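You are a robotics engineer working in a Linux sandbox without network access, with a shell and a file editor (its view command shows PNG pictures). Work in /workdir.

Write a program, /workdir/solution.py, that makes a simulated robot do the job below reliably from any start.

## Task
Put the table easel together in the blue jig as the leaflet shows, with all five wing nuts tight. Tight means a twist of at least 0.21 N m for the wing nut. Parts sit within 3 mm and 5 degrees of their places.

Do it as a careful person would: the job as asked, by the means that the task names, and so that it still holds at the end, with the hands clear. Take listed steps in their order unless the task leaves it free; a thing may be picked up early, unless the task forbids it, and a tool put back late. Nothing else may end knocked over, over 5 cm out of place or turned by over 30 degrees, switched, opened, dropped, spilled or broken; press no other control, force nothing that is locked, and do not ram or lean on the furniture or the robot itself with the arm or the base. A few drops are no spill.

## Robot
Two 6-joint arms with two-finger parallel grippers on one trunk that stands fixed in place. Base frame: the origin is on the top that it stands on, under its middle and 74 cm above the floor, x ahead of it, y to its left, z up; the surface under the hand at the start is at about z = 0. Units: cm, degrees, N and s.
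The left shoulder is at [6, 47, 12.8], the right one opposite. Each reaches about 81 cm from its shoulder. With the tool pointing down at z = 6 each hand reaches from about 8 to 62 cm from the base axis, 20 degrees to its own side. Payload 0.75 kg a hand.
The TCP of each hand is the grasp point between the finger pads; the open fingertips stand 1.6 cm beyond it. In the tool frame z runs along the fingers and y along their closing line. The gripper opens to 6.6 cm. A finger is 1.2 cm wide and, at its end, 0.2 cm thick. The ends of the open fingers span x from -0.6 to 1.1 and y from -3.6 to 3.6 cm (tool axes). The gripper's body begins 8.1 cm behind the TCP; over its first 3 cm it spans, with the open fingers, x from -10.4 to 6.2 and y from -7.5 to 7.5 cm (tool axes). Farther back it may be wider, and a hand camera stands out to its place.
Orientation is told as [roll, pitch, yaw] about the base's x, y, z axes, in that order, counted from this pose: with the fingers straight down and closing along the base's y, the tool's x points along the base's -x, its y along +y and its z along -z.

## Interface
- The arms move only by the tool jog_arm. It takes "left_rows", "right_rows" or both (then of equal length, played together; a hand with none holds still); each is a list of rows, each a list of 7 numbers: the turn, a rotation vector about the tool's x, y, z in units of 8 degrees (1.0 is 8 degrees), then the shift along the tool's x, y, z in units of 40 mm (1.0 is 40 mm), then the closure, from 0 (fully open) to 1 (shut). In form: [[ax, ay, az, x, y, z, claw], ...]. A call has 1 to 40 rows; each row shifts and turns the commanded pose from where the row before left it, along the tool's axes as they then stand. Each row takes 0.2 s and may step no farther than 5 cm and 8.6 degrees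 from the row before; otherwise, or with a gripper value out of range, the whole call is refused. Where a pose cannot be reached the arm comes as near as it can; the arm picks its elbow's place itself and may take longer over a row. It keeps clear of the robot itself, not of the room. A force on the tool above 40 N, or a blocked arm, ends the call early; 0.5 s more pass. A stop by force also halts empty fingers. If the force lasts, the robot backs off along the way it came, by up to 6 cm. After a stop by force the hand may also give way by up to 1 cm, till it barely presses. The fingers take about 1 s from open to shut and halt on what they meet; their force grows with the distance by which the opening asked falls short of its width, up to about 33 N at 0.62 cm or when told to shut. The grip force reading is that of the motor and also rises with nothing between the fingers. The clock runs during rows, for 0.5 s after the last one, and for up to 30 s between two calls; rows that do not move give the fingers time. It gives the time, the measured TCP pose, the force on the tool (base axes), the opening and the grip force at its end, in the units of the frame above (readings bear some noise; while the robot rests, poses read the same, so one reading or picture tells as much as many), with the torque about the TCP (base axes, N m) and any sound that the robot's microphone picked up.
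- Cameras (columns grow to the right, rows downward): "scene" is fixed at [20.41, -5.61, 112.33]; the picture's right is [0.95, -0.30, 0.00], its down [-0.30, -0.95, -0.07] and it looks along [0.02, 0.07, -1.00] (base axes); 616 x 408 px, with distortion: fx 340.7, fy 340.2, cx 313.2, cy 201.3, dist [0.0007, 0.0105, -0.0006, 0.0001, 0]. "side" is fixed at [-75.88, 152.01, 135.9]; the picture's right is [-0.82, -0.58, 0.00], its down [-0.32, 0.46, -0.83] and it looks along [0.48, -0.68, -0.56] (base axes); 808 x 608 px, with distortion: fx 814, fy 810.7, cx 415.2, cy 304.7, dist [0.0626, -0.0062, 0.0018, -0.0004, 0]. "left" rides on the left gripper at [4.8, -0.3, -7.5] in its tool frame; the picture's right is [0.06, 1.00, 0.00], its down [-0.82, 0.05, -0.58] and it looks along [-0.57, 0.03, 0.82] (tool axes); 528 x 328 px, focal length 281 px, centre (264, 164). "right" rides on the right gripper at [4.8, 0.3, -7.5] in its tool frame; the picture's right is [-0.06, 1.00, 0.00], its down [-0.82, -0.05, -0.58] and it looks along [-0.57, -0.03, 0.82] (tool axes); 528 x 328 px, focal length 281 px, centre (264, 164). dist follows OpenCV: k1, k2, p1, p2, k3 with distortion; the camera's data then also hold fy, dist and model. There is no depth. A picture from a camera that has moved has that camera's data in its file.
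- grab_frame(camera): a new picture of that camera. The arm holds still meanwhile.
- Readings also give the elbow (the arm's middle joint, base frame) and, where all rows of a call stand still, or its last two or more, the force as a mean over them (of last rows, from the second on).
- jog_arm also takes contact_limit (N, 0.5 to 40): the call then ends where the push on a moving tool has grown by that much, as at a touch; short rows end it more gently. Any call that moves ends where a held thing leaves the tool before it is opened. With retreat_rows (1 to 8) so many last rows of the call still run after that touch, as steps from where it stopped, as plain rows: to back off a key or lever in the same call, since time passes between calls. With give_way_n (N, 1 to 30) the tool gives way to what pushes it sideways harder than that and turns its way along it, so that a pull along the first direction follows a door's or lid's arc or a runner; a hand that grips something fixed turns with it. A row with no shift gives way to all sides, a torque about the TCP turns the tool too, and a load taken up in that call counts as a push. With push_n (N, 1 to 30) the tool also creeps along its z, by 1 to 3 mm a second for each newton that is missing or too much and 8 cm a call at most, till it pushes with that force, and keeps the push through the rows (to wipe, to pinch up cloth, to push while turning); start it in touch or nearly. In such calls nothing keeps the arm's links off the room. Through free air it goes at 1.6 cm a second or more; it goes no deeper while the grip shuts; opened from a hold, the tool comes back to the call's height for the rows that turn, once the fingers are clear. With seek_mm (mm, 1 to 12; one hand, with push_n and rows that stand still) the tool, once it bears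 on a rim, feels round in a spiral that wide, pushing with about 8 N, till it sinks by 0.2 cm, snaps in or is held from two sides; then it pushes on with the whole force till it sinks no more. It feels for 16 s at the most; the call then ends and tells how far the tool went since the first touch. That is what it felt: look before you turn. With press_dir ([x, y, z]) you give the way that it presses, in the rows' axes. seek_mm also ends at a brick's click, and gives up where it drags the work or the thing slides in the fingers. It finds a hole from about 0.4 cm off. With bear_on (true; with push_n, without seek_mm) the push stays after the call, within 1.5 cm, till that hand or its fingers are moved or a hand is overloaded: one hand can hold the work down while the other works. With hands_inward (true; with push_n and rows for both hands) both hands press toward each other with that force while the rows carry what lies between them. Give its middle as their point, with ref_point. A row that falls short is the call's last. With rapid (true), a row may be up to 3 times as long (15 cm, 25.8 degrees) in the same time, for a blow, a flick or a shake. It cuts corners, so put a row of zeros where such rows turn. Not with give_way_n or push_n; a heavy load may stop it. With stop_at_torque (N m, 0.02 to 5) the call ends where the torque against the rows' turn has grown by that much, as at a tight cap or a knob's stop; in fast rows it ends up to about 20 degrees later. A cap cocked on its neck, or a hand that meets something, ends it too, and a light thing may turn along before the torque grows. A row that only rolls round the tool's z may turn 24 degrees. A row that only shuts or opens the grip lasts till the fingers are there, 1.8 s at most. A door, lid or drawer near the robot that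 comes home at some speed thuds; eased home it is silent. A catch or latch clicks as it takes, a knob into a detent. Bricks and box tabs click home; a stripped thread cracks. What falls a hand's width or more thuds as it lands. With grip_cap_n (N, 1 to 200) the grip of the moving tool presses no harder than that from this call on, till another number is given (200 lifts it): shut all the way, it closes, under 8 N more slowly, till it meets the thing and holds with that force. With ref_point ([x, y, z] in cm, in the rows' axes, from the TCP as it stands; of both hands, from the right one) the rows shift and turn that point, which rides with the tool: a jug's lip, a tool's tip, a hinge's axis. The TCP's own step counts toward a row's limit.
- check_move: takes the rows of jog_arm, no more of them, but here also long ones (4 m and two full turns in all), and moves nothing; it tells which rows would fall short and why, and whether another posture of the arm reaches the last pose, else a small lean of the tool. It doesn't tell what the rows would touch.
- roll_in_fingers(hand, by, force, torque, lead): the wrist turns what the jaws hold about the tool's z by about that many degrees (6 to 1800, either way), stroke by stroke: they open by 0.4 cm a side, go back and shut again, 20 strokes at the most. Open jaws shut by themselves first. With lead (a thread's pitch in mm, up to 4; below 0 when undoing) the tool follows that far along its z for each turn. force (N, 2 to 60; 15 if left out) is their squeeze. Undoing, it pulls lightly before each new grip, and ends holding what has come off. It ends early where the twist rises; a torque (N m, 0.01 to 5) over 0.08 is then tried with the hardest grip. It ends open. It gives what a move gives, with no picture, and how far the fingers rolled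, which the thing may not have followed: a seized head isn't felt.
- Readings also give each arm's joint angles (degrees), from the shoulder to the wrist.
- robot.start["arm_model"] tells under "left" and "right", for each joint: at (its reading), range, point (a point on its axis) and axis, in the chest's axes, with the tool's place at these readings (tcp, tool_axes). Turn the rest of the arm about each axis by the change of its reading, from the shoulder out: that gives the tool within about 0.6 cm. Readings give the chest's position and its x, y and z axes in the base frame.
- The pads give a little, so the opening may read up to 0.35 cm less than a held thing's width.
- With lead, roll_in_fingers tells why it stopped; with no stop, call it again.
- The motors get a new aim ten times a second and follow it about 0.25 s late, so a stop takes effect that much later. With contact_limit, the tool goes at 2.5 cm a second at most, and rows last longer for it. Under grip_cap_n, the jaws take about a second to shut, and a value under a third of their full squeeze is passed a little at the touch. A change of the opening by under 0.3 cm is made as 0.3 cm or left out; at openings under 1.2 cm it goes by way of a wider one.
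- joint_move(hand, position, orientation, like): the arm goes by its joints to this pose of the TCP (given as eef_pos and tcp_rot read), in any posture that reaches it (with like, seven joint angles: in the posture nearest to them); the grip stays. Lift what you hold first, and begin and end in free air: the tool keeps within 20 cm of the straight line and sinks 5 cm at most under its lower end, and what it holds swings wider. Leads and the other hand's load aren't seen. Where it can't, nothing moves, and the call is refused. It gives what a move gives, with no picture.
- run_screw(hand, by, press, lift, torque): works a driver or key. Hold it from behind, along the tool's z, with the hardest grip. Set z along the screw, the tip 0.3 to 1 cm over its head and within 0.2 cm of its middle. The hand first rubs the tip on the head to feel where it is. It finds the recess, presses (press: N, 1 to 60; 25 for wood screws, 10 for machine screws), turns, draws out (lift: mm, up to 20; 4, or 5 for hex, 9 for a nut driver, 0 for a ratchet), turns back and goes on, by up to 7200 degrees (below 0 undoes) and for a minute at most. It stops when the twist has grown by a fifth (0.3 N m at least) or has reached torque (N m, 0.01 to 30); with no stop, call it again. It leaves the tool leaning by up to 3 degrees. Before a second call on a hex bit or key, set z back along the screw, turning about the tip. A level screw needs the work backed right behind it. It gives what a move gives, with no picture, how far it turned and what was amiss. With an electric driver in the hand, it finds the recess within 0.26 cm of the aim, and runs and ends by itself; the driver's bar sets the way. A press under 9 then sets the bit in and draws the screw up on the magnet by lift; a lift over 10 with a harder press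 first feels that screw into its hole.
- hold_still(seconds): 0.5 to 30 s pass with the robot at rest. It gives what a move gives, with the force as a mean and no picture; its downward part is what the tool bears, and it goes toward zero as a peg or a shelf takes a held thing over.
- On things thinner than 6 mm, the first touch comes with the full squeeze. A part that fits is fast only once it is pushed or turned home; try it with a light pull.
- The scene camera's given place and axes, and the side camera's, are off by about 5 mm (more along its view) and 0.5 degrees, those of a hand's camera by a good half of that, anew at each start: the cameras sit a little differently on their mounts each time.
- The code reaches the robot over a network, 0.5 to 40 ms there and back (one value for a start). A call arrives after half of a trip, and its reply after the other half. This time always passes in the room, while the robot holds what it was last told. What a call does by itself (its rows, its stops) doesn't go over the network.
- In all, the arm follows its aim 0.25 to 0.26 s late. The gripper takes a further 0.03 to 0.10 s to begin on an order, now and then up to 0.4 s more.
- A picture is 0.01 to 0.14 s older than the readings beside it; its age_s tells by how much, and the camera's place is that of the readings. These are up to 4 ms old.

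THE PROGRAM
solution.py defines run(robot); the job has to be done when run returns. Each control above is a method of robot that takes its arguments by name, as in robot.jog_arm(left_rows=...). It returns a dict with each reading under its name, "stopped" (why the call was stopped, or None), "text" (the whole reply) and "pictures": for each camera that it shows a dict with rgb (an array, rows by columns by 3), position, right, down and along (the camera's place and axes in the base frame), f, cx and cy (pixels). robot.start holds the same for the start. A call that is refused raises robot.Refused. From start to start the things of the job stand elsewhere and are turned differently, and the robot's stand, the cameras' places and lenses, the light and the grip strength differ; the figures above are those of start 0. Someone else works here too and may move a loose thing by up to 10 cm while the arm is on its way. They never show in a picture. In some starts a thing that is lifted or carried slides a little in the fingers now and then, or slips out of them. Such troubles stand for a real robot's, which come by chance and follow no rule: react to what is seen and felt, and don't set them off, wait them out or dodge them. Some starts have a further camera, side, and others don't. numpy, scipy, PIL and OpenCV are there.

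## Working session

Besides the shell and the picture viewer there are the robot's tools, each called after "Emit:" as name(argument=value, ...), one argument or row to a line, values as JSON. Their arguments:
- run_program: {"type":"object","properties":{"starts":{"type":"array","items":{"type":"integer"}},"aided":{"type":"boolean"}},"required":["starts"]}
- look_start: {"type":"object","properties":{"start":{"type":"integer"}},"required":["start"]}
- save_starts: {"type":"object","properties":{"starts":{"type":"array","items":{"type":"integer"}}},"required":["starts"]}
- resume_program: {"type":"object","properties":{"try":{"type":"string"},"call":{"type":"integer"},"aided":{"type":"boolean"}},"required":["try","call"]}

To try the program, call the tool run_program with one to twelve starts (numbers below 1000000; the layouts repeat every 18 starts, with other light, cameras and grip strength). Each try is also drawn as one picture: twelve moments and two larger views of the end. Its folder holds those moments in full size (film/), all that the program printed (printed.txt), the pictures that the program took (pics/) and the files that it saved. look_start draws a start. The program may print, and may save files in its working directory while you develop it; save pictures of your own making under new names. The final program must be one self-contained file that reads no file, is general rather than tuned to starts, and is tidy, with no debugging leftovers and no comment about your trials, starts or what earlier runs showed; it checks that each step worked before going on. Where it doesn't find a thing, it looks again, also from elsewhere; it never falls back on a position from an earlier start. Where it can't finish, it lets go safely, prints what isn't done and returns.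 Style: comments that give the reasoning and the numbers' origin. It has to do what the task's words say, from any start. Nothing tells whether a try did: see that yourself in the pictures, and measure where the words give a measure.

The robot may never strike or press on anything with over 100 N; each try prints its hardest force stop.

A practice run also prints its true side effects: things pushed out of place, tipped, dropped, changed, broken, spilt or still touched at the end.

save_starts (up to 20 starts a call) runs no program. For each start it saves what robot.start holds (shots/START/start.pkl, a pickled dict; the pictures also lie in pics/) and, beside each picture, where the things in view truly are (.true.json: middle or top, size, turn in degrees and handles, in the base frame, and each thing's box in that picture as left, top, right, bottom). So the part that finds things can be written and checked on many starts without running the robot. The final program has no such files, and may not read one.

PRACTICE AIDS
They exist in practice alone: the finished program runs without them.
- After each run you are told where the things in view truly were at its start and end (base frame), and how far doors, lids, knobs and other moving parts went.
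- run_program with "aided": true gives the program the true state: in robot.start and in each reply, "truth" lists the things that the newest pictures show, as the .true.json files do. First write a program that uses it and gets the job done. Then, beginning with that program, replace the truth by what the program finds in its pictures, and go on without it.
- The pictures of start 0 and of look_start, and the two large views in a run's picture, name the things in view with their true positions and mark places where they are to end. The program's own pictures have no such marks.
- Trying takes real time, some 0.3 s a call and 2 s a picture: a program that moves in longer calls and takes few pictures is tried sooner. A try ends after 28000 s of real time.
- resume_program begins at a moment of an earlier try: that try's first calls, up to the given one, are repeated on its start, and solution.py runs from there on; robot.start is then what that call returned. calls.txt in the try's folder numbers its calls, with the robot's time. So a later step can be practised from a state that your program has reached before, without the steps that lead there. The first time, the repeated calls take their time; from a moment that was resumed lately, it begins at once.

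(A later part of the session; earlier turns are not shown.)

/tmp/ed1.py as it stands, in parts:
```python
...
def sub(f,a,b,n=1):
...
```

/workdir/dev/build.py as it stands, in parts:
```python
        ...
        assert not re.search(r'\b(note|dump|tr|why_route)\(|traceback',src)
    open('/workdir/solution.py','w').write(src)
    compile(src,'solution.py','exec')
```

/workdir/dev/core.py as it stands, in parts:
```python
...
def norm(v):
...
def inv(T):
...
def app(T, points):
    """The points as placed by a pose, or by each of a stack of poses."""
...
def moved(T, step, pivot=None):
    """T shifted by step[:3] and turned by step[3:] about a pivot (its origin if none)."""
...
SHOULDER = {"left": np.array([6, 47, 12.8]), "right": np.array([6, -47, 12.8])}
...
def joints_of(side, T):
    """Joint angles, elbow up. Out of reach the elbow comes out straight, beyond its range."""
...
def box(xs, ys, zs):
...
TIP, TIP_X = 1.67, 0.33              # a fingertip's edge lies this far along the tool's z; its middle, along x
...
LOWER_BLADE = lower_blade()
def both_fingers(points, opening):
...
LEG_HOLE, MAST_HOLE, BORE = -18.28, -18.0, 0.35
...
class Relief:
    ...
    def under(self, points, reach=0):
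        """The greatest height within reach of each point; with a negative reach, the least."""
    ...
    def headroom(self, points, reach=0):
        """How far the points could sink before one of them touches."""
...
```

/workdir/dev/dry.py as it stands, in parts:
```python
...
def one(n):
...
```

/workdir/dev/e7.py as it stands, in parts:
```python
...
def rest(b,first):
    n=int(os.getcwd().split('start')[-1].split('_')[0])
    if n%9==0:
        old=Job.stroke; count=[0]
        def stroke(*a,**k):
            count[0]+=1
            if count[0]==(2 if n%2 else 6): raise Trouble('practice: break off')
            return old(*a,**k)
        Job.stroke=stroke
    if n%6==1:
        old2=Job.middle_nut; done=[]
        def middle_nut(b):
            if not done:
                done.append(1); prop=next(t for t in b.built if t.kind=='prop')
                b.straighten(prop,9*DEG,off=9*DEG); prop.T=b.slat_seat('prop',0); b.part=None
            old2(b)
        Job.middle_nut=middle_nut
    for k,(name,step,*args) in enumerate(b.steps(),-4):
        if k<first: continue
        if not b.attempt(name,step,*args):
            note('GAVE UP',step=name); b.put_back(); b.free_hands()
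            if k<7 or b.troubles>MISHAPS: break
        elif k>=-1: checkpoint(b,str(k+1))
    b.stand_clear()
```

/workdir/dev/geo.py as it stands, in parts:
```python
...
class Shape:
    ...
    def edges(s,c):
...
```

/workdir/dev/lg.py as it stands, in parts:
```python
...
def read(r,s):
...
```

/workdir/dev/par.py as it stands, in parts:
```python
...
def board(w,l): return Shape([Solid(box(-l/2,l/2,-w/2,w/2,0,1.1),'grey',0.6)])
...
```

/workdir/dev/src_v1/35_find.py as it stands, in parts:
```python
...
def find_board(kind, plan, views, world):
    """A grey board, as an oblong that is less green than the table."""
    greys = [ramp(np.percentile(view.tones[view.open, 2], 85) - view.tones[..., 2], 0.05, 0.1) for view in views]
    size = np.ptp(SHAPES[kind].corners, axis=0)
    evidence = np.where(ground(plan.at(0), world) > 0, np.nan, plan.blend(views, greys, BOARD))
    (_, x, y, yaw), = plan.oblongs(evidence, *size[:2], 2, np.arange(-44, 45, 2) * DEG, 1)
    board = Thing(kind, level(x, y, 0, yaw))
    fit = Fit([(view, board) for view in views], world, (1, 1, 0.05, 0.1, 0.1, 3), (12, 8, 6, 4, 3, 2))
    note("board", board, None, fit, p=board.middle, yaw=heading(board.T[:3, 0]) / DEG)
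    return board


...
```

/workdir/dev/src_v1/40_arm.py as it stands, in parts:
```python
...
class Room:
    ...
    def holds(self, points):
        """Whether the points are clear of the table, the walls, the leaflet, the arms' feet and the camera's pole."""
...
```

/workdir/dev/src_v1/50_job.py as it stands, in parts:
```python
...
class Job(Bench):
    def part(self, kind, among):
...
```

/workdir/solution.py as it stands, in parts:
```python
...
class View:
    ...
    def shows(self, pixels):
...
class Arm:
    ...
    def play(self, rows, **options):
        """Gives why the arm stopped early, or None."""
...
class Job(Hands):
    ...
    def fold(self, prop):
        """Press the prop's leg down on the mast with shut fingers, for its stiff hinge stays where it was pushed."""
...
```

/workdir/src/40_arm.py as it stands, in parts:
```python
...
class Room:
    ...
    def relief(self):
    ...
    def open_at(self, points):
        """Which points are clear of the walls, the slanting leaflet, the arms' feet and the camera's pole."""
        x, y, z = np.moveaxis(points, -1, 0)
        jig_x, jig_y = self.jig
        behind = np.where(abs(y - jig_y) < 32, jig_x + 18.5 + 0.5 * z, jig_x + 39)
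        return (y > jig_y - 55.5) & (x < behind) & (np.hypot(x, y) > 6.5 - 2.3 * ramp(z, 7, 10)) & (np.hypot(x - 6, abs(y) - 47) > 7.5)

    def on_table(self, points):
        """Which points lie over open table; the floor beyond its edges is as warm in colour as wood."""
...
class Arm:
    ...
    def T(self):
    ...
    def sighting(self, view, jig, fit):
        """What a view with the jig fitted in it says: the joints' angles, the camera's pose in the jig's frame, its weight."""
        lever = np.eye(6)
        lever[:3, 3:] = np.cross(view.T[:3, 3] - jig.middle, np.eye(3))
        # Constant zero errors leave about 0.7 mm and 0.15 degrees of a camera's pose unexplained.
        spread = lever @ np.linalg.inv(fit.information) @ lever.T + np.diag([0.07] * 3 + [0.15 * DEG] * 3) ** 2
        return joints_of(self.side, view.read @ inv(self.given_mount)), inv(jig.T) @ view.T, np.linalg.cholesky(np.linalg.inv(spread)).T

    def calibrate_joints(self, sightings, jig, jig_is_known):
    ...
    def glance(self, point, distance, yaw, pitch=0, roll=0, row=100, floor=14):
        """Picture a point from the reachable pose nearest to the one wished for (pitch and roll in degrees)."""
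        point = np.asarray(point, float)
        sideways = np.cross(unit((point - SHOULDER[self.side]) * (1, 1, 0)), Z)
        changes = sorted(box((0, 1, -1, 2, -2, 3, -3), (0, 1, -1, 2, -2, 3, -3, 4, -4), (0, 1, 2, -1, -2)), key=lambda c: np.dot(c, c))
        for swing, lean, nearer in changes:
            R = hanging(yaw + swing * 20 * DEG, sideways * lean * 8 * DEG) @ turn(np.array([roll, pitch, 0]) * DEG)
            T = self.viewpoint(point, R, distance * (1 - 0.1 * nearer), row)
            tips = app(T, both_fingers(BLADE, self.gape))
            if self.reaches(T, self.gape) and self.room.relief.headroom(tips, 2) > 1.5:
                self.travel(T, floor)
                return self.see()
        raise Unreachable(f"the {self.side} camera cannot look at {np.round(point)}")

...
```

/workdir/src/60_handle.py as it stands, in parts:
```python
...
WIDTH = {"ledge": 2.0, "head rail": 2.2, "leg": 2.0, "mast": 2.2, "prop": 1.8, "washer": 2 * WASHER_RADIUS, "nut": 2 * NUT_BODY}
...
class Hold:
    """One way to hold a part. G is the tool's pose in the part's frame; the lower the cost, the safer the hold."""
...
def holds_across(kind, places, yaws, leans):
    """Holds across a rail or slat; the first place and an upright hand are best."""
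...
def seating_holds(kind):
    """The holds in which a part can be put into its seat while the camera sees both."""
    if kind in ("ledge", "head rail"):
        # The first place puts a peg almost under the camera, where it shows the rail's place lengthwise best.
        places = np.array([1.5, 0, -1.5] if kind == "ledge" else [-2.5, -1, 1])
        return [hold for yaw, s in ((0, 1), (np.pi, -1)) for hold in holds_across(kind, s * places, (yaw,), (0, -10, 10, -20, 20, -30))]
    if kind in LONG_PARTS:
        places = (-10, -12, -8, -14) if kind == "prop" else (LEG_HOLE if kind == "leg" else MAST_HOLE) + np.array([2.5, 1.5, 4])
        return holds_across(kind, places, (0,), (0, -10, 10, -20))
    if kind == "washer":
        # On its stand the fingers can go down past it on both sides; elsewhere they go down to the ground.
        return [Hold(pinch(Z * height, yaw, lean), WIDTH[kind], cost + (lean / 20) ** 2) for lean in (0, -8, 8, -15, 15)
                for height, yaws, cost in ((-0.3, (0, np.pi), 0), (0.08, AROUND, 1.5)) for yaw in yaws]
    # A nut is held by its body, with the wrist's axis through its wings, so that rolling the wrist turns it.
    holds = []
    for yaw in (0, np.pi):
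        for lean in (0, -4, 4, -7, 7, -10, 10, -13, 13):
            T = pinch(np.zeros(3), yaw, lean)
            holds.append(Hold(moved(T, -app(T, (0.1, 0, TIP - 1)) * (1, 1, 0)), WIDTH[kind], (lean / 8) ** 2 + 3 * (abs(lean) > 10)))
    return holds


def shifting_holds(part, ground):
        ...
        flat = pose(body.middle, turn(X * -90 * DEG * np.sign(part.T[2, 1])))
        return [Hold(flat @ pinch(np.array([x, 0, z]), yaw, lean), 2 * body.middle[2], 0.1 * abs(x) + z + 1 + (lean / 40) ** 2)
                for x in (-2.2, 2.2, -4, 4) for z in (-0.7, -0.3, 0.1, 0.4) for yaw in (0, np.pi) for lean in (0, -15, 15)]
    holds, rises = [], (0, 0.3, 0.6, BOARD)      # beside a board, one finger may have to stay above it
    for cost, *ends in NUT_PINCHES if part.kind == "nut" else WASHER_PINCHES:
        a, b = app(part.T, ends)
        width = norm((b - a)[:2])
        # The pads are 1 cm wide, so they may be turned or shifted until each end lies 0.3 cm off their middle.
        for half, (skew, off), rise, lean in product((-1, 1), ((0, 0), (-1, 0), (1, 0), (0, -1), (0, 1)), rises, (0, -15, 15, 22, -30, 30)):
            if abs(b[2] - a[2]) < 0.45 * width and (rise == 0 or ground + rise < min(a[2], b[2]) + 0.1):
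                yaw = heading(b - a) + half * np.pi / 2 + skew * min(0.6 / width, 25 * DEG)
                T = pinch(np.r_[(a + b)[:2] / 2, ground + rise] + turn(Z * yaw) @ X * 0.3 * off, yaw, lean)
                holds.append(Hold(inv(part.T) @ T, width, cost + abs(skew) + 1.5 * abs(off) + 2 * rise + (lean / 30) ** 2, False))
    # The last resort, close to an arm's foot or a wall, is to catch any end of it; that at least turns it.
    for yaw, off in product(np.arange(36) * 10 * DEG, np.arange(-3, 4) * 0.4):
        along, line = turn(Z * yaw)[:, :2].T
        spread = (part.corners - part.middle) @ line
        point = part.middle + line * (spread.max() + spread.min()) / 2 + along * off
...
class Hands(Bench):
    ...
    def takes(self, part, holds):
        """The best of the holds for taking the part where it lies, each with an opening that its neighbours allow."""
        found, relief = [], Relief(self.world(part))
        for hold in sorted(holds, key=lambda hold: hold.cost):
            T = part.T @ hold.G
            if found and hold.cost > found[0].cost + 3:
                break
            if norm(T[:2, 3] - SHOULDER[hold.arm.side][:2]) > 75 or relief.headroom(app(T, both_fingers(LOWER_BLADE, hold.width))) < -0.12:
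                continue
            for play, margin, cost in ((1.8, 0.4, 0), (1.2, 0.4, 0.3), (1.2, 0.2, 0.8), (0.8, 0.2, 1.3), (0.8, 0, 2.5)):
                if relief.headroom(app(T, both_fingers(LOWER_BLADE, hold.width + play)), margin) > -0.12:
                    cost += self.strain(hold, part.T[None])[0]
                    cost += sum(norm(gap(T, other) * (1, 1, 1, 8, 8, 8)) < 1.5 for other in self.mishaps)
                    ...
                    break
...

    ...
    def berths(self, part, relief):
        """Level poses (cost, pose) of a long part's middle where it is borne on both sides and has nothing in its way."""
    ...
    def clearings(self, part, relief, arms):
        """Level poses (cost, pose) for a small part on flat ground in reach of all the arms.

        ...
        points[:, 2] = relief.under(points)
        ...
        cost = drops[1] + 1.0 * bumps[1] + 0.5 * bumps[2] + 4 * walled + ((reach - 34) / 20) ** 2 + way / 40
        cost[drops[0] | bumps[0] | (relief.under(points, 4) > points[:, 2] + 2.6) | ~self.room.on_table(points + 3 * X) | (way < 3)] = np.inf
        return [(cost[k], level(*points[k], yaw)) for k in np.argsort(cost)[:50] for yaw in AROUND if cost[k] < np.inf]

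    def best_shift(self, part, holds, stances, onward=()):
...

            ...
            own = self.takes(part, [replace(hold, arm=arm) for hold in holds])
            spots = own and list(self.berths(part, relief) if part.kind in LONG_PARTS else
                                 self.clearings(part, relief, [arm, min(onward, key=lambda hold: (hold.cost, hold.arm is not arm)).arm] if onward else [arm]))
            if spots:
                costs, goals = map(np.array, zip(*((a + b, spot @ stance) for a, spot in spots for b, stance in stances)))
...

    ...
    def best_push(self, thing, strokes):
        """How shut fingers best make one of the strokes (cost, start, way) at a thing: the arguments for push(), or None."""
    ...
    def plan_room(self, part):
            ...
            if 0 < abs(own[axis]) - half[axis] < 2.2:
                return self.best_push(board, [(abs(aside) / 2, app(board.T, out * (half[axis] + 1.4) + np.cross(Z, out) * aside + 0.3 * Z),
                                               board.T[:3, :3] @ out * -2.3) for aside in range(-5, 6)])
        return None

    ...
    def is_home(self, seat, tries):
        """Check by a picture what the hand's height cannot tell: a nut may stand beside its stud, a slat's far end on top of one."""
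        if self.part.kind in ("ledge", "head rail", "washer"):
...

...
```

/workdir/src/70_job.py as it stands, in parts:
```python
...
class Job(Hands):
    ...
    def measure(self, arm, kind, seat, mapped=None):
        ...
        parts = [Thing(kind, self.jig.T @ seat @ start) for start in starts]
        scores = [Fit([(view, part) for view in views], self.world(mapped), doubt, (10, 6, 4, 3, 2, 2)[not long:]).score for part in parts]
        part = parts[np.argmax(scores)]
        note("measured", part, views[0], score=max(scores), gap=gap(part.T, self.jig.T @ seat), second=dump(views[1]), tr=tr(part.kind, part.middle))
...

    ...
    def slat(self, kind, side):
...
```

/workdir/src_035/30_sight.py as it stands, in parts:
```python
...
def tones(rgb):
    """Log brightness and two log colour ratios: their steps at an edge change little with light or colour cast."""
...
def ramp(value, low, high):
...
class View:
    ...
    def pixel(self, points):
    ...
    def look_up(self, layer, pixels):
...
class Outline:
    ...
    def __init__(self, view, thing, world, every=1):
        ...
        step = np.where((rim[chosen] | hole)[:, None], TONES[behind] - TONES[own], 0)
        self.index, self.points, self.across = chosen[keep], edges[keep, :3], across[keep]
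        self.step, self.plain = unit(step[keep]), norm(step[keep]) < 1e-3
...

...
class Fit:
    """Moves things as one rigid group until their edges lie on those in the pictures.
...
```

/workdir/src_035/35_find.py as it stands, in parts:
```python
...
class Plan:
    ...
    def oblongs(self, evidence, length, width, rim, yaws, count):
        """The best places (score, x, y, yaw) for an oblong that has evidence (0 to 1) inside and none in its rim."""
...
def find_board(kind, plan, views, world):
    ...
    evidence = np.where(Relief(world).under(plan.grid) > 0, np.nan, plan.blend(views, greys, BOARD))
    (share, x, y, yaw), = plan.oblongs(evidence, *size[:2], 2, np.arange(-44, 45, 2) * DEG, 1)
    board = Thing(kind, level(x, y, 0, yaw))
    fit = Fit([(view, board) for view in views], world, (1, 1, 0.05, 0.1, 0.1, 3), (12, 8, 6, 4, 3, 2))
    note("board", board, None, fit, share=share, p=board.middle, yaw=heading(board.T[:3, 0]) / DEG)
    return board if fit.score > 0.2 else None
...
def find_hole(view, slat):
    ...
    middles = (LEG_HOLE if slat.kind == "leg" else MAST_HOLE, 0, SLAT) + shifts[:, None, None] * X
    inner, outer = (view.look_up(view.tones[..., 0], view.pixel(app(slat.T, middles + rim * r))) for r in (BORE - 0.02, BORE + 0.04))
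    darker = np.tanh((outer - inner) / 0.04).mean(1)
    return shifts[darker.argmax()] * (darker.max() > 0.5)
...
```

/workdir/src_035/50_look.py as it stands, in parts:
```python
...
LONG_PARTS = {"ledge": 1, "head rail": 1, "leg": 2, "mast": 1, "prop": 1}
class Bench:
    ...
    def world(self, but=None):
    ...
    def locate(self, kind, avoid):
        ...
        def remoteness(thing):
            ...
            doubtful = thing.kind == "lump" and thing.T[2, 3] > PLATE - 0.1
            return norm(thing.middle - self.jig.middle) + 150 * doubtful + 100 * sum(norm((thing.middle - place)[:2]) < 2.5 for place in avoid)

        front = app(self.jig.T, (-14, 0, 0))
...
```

```bash
cd /workdir; cat > src/00_head.py <<'E'
"""Put the table easel together in its jig, as the leaflet shows.

The arms' readings are millimetres and degrees off, and the holes have 1 mm of
play. So each arm first calibrates itself on the jig, and every part is aimed
by a hand-camera picture that shows both it and the jig. Things are found by
their colour and measured by fitting solid models to their edges.

A part that cannot be taken straight to its seat is first stood up, pushed into
the open or laid down for the other hand. A nut is started in a firm grip and
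then run tight with the fingers as a fork round its wings. Every step ends with
a check by picture or by feel; after a mishap the robot looks again and repeats it.
"""
E
python - <<'E'
s=open('/workdir/dev/e7.py').read()
i=s.index("    if n%9==0:"); j=s.index("    for k,(name")
s=s[:i]+'''    if n%6==1:
        old2=Job.middle_nut
        def middle_nut(b):
            old2(b); b.fold(next(t for t in b.built if t.kind=='prop')); b.part=None
        Job.middle_nut=middle_nut
'''+s[j:]
open('/workdir/dev/e7.py','w').write(s)
E
cat > dev/lint.py <<'E'
import ast,re,collections
src=open('/workdir/solution.py').read(); t=ast.parse(src)
words=collections.Counter(re.findall(r'\w+',re.sub(r'""".*?"""|#.*?\n','\n',src,flags=re.S)))
for n in ast.walk(t):
    if isinstance(n,(ast.FunctionDef,ast.ClassDef)) and words[n.name]<2 and n.name!='run': print('unused def',n.name)
    if isinstance(n,ast.FunctionDef):
        st={x.id for x in ast.walk(n) if isinstance(x,ast.Name) and isinstance(x.ctx,ast.Store)}|{a.arg for a in n.args.args}
        ld={x.id for x in ast.walk(n) if isinstance(x,ast.Name) and isinstance(x.ctx,ast.Load)}
        for v in st-ld-{'_','self'}: print('unused local',n.name,v)
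    if isinstance(n,ast.Attribute) and isinstance(n.ctx,ast.Store) and words[n.attr]<2: print('unused attr',n.attr)
for n in t.body:
    if isinstance(n,ast.Assign):
        for x in ast.walk(n.targets[0]):
            if isinstance(x,ast.Name) and words[x.id]<2: print('unused const',x.id)
for k,l in enumerate(src.splitlines(),1):
    if len(l)>132: print('long',k,len(l),l.strip()[:50])
E
python dev/build.py final; python dev/lint.py; cd dev; python fake.py 4 2>&1 | tail -18 | cut -c1-150
```

```text
unused local find_board share
unused attr index
long 692 133 inner, outer = (view.look_up(view.tones[..., 0], v
long 859 135 return (y > jig_y - 55.5) & (x < behind) & (np.hyp
long 1128 136 return joints_of(self.side, view.read @ inv(self.g
long 1159 135 changes = sorted(box((0, 1, -1, 2, -2, 3, -3), (0,
long 1409 143 return norm(thing.middle - self.jig.middle) + 150 
long 1498 136 return [hold for yaw, s in ((0, 1), (np.pi, -1)) f
long 1511 133 holds.append(Hold(moved(T, -app(T, (0.1, 0, TIP - 
long 1530 140 for half, (skew, off), rise, lean in product((-1, 
long 1590 139 if norm(T[:2, 3] - SHOULDER[hold.arm.side][:2]) > 
long 1631 141 cost[drops[0] | bumps[0] | (relief.under(points, 4
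long 1644 158 self.clearings(part, relief, [arm, min(onward, key
long 1697 139 return self.best_push(board, [(abs(aside) / 2, app
long 1851 133 """Check by a picture what the hand's height canno
long 1953 139 scores = [Fit([(view, part) for view in views], se
4 the mast True 369 333
   route {'faults': 3, 'n': 4, 'why': 'q[] wall[[63. 26.  9.]] head2.6'}
4 the prop True 426 379
4 the washer True 475 422
   TROUBLE {'step': "the ledge's right nut", 'why': 'practice'}
Trouble with the ledge's right nut: practice.
   TROUBLE {'step': "the ledge's right nut", 'why': 'the nut does not get tight'}
Trouble with the ledge's right nut: the nut does not get tight.
   tight {'k': 0, 'M': np.float64(0.5), 'off': array([-0.,  0., -0.]), 'op': np.float64(1.5), 'lean': np.float64(0.0)}
4 the ledge's right nut True 723 617
   tight {'k': 11, 'M': np.float64(0.5), 'off': array([ 0.,  0., -0.]), 'op': np.float64(1.5), 'lean': np.float64(0.0)}
4 the head rail's right nut True 888 731
   tight {'k': 11, 'M': np.float64(0.4924038765061078), 'off': array([-0., -0., -0.]), 'op': np.float64(1.5), 'lean': np.float64(9.999999999997385)}
4 the middle nut True 1051 845
   tight {'k': 11, 'M': np.float64(0.49627307582066416), 'off': array([ 0.,  0., -0.]), 'op': np.float64(1.5), 'lean': np.float64(6.999999999996902)}
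4 the ledge's left nut True 1216 959
   tight {'k': 11, 'M': np.float64(0.49878202512991204), 'off': array([ 0.,  0., -0.]), 'op': np.float64(1.5), 'lean': np.float64(4.000000000000142)}
4 the head rail's left nut True 1495 1176
```

```bash
cd /workdir; cat > /tmp/p4.py <<'E'
exec(open('/tmp/ed1.py').read())
sub('30_sight.py','self.index, self.points, self.across = chosen[keep], edges[keep, :3], across[keep]','self.points, self.across = edges[keep, :3], across[keep]')
sub('35_find.py','(share, x, y, yaw), = plan.oblongs(evidence, *size[:2]','(_, x, y, yaw), = plan.oblongs(evidence, *size[:2]')
sub('35_find.py','fit, share=share, p=board.middle','fit, p=board.middle')
sub('35_find.py','''    inner, outer = (view.look_up(view.tones[..., 0], view.pixel(app(slat.T, middles + rim * r))) for r in (BORE - 0.02, BORE + 0.04))
''','''    inner, outer = (view.look_up(view.tones[..., 0], view.pixel(app(slat.T, middles + rim * radius)))
                    for radius in (BORE - 0.02, BORE + 0.04))
''')
sub('40_arm.py','''        return (y > jig_y - 55.5) & (x < behind) & (np.hypot(x, y) > 6.5 - 2.3 * ramp(z, 7, 10)) & (np.hypot(x - 6, abs(y) - 47) > 7.5)
''','''        off_robot = (np.hypot(x, y) > 6.5 - 2.3 * ramp(z, 7, 10)) & (np.hypot(x - 6, abs(y) - 47) > 7.5)
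        return (y > jig_y - 55.5) & (x < behind) & off_robot
''')
sub('40_arm.py','''        return joints_of(self.side, view.read @ inv(self.given_mount)), inv(jig.T) @ view.T, np.linalg.cholesky(np.linalg.inv(spread)).T
''','''        weight = np.linalg.cholesky(np.linalg.inv(spread)).T
        return joints_of(self.side, view.read @ inv(self.given_mount)), inv(jig.T) @ view.T, weight
''')
sub('40_arm.py','''        changes = sorted(box((0, 1, -1, 2, -2, 3, -3), (0, 1, -1, 2, -2, 3, -3, 4, -4), (0, 1, 2, -1, -2)), key=lambda c: np.dot(c, c))
        for swing, lean, nearer in changes:
''','''        changes = box((0, 1, -1, 2, -2, 3, -3), (0, 1, -1, 2, -2, 3, -3, 4, -4), (0, 1, 2, -1, -2))
        for swing, lean, nearer in sorted(changes, key=lambda change: np.dot(change, change)):
''')
sub('50_look.py','''            return norm(thing.middle - self.jig.middle) + 150 * doubtful + 100 * sum(norm((thing.middle - place)[:2]) < 2.5 for place in avoid)
''','''            shunned = sum(norm((thing.middle - place)[:2]) < 2.5 for place in avoid)
            return norm(thing.middle - self.jig.middle) + 150 * doubtful + 100 * shunned
''')
sub('60_handle.py','''        return [hold for yaw, s in ((0, 1), (np.pi, -1)) for hold in holds_across(kind, s * places, (yaw,), (0, -10, 10, -20, 20, -30))]
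''','''        leans = 0, -10, 10, -20, 20, -30
        return holds_across(kind, places, (0,), leans) + holds_across(kind, -places, (np.pi,), leans)
''')
sub('60_handle.py','''            holds.append(Hold(moved(T, -app(T, (0.1, 0, TIP - 1)) * (1, 1, 0)), WIDTH[kind], (lean / 8) ** 2 + 3 * (abs(lean) > 10)))
''','''            T = moved(T, -app(T, (0.1, 0, TIP - 1)) * (1, 1, 0))
            holds.append(Hold(T, WIDTH[kind], (lean / 8) ** 2 + 3 * (abs(lean) > 10)))
''')
sub('60_handle.py','''        for half, (skew, off), rise, lean in product((-1, 1), ((0, 0), (-1, 0), (1, 0), (0, -1), (0, 1)), rises, (0, -15, 15, 22, -30, 30)):
''','''        liberties = (0, 0), (-1, 0), (1, 0), (0, -1), (0, 1)
        for half, (skew, off), rise, lean in product((-1, 1), liberties, rises, (0, -15, 15, 22, -30, 30)):
''')
sub('60_handle.py','''            if norm(T[:2, 3] - SHOULDER[hold.arm.side][:2]) > 75 or relief.headroom(app(T, both_fingers(LOWER_BLADE, hold.width))) < -0.12:
                continue
''','''            too_far = norm(T[:2, 3] - SHOULDER[hold.arm.side][:2]) > 75
            if too_far or relief.headroom(app(T, both_fingers(LOWER_BLADE, hold.width))) < -0.12:
                continue
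''')
sub('60_handle.py','''        cost[drops[0] | bumps[0] | (relief.under(points, 4) > points[:, 2] + 2.6) | ~self.room.on_table(points + 3 * X) | (way < 3)] = np.inf
''','''        overshadowed = relief.under(points, 4) > points[:, 2] + 2.6
        cost[drops[0] | bumps[0] | overshadowed | ~self.room.on_table(points + 3 * X) | (way < 3)] = np.inf
''')
sub('60_handle.py','''            spots = own and list(self.berths(part, relief) if part.kind in LONG_PARTS else
                                 self.clearings(part, relief, [arm, min(onward, key=lambda hold: (hold.cost, hold.arm is not arm)).arm] if onward else [arm]))
''','''            heir = min(onward, key=lambda hold: (hold.cost, hold.arm is not arm)).arm if onward else arm
            spots = own and list(self.berths(part, relief) if part.kind in LONG_PARTS else self.clearings(part, relief, [arm, heir]))
''')
sub('60_handle.py','''                return self.best_push(board, [(abs(aside) / 2, app(board.T, out * (half[axis] + 1.4) + np.cross(Z, out) * aside + 0.3 * Z),
                                               board.T[:3, :3] @ out * -2.3) for aside in range(-5, 6)])
''','''                start, way = out * (half[axis] + 1.4) + 0.3 * Z, board.T[:3, :3] @ out * -2.3
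                return self.best_push(board, [(abs(aside) / 2, app(board.T, start + np.cross(Z, out) * aside), way)
                                              for aside in range(-5, 6)])
''')
sub('60_handle.py','''"""Check by a picture what the hand's height cannot tell: a nut may stand beside its stud, a slat's far end on top of one."""''','''"""Check by a picture what the hand's height cannot tell: a nut may be beside its stud, a slat's end on top of one."""''')
sub('70_job.py','''        scores = [Fit([(view, part) for view in views], self.world(mapped), doubt, (10, 6, 4, 3, 2, 2)[not long:]).score for part in parts]
''','''        radii = (10,) * long + (6, 4, 3, 2, 2)
        scores = [Fit([(view, part) for view in views], self.world(mapped), doubt, radii).score for part in parts]
''')
E
python /tmp/p4.py; python dev/build.py final; python dev/lint.py; cd dev; python dry.py 0 7 11 2>&1 | cut -c1-420; cd ..; python dev/build.py d e7
```

```text
long 1653 133 spots = own and list(self.berths(part, relief) if 
0 led:r0.0/0 hea:r0.0/0 (l1.0 w2.0 0>0 r0@30,-2) leg:r0.0/0 leg:l0.0/0 mas:l0.0/0 pro:l0.0/0 was:r0.1/0 (r2.4 w3.2 30>53 r32@38,-28) nut:r0.0/0 (r3.2 w3.2 30>54 r39@38,-32) nut:r0.0/0 PUSHrai[ 2.3 -0.  -0. ]lean0 (r2.7 w2.7 15>15 r115@30,-30) (r2.4 w3.2 30>53 r32@34,-30) nut:r0.3/4 (r2.4 w3.2 0>0 r64@36,-42) (r0.1 w3.2 0>0 r115@36,-38) (r2.3 w3.2 30>53 r32@36,-34) nut:r0.3/4 (r2.5 w3.2 0>0 r74@36,-42) (r0.1 w3.2 0>0 
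7 (r1.3 w3.4 12>0 r90@36,-7) (r0.5 w0.5 50>40 r0@36,-7) led:r0.0/0 hea:r0.0/0 (l1.1 w2.0 0>0 r0@16,-7) leg:r0.0/0 leg:l0.0/0 mas:l0.3/20 pro:l0.8/20 was:r0.0/0 (r0.3 w3.2 0>0 r115@30,-30) (r2.9 w3.2 30>53 r32@34,-30) nut:r0.0/0 (r2.4 w3.2 30>53 r32@34,-40) nut:r0.0/0 (r2.3 w3.2 30>53 r32@38,-42) nut:r0.1/0 (r2.3 w3.2 30>53 r32@40,-46) nut:r0.0/0 (r2.4 w3.2 30>53 r32@36,-46) nut:r2.0/10 5s
11 led:r0.0/0 hea:r0.0/0 (l0.8 w2.0 0>0 r0@30,-2) leg:r0.0/0 leg:l0.0/0 mas:l0.0/0 pro:l0.0/0 was:r0.1/0 (r0.1 w3.2 0>0 r115@36,-30) (r2.3 w3.2 30>53 r32@34,-26) nut:r0.0/0 (r2.3 w3.2 30>53 r32@34,-34) nut:r0.0/0 (r2.4 w3.2 30>53 r32@32,-34) nut:r0.3/4 (r3.5 w3.2 22>22 r0@8,-12) nut:r0.3/4 (r2.6 w3.2 35>52 r32@34,-38) (r2.9 w1.4 0>0 r0@8,-8) nut:l0.0/0 7s
```

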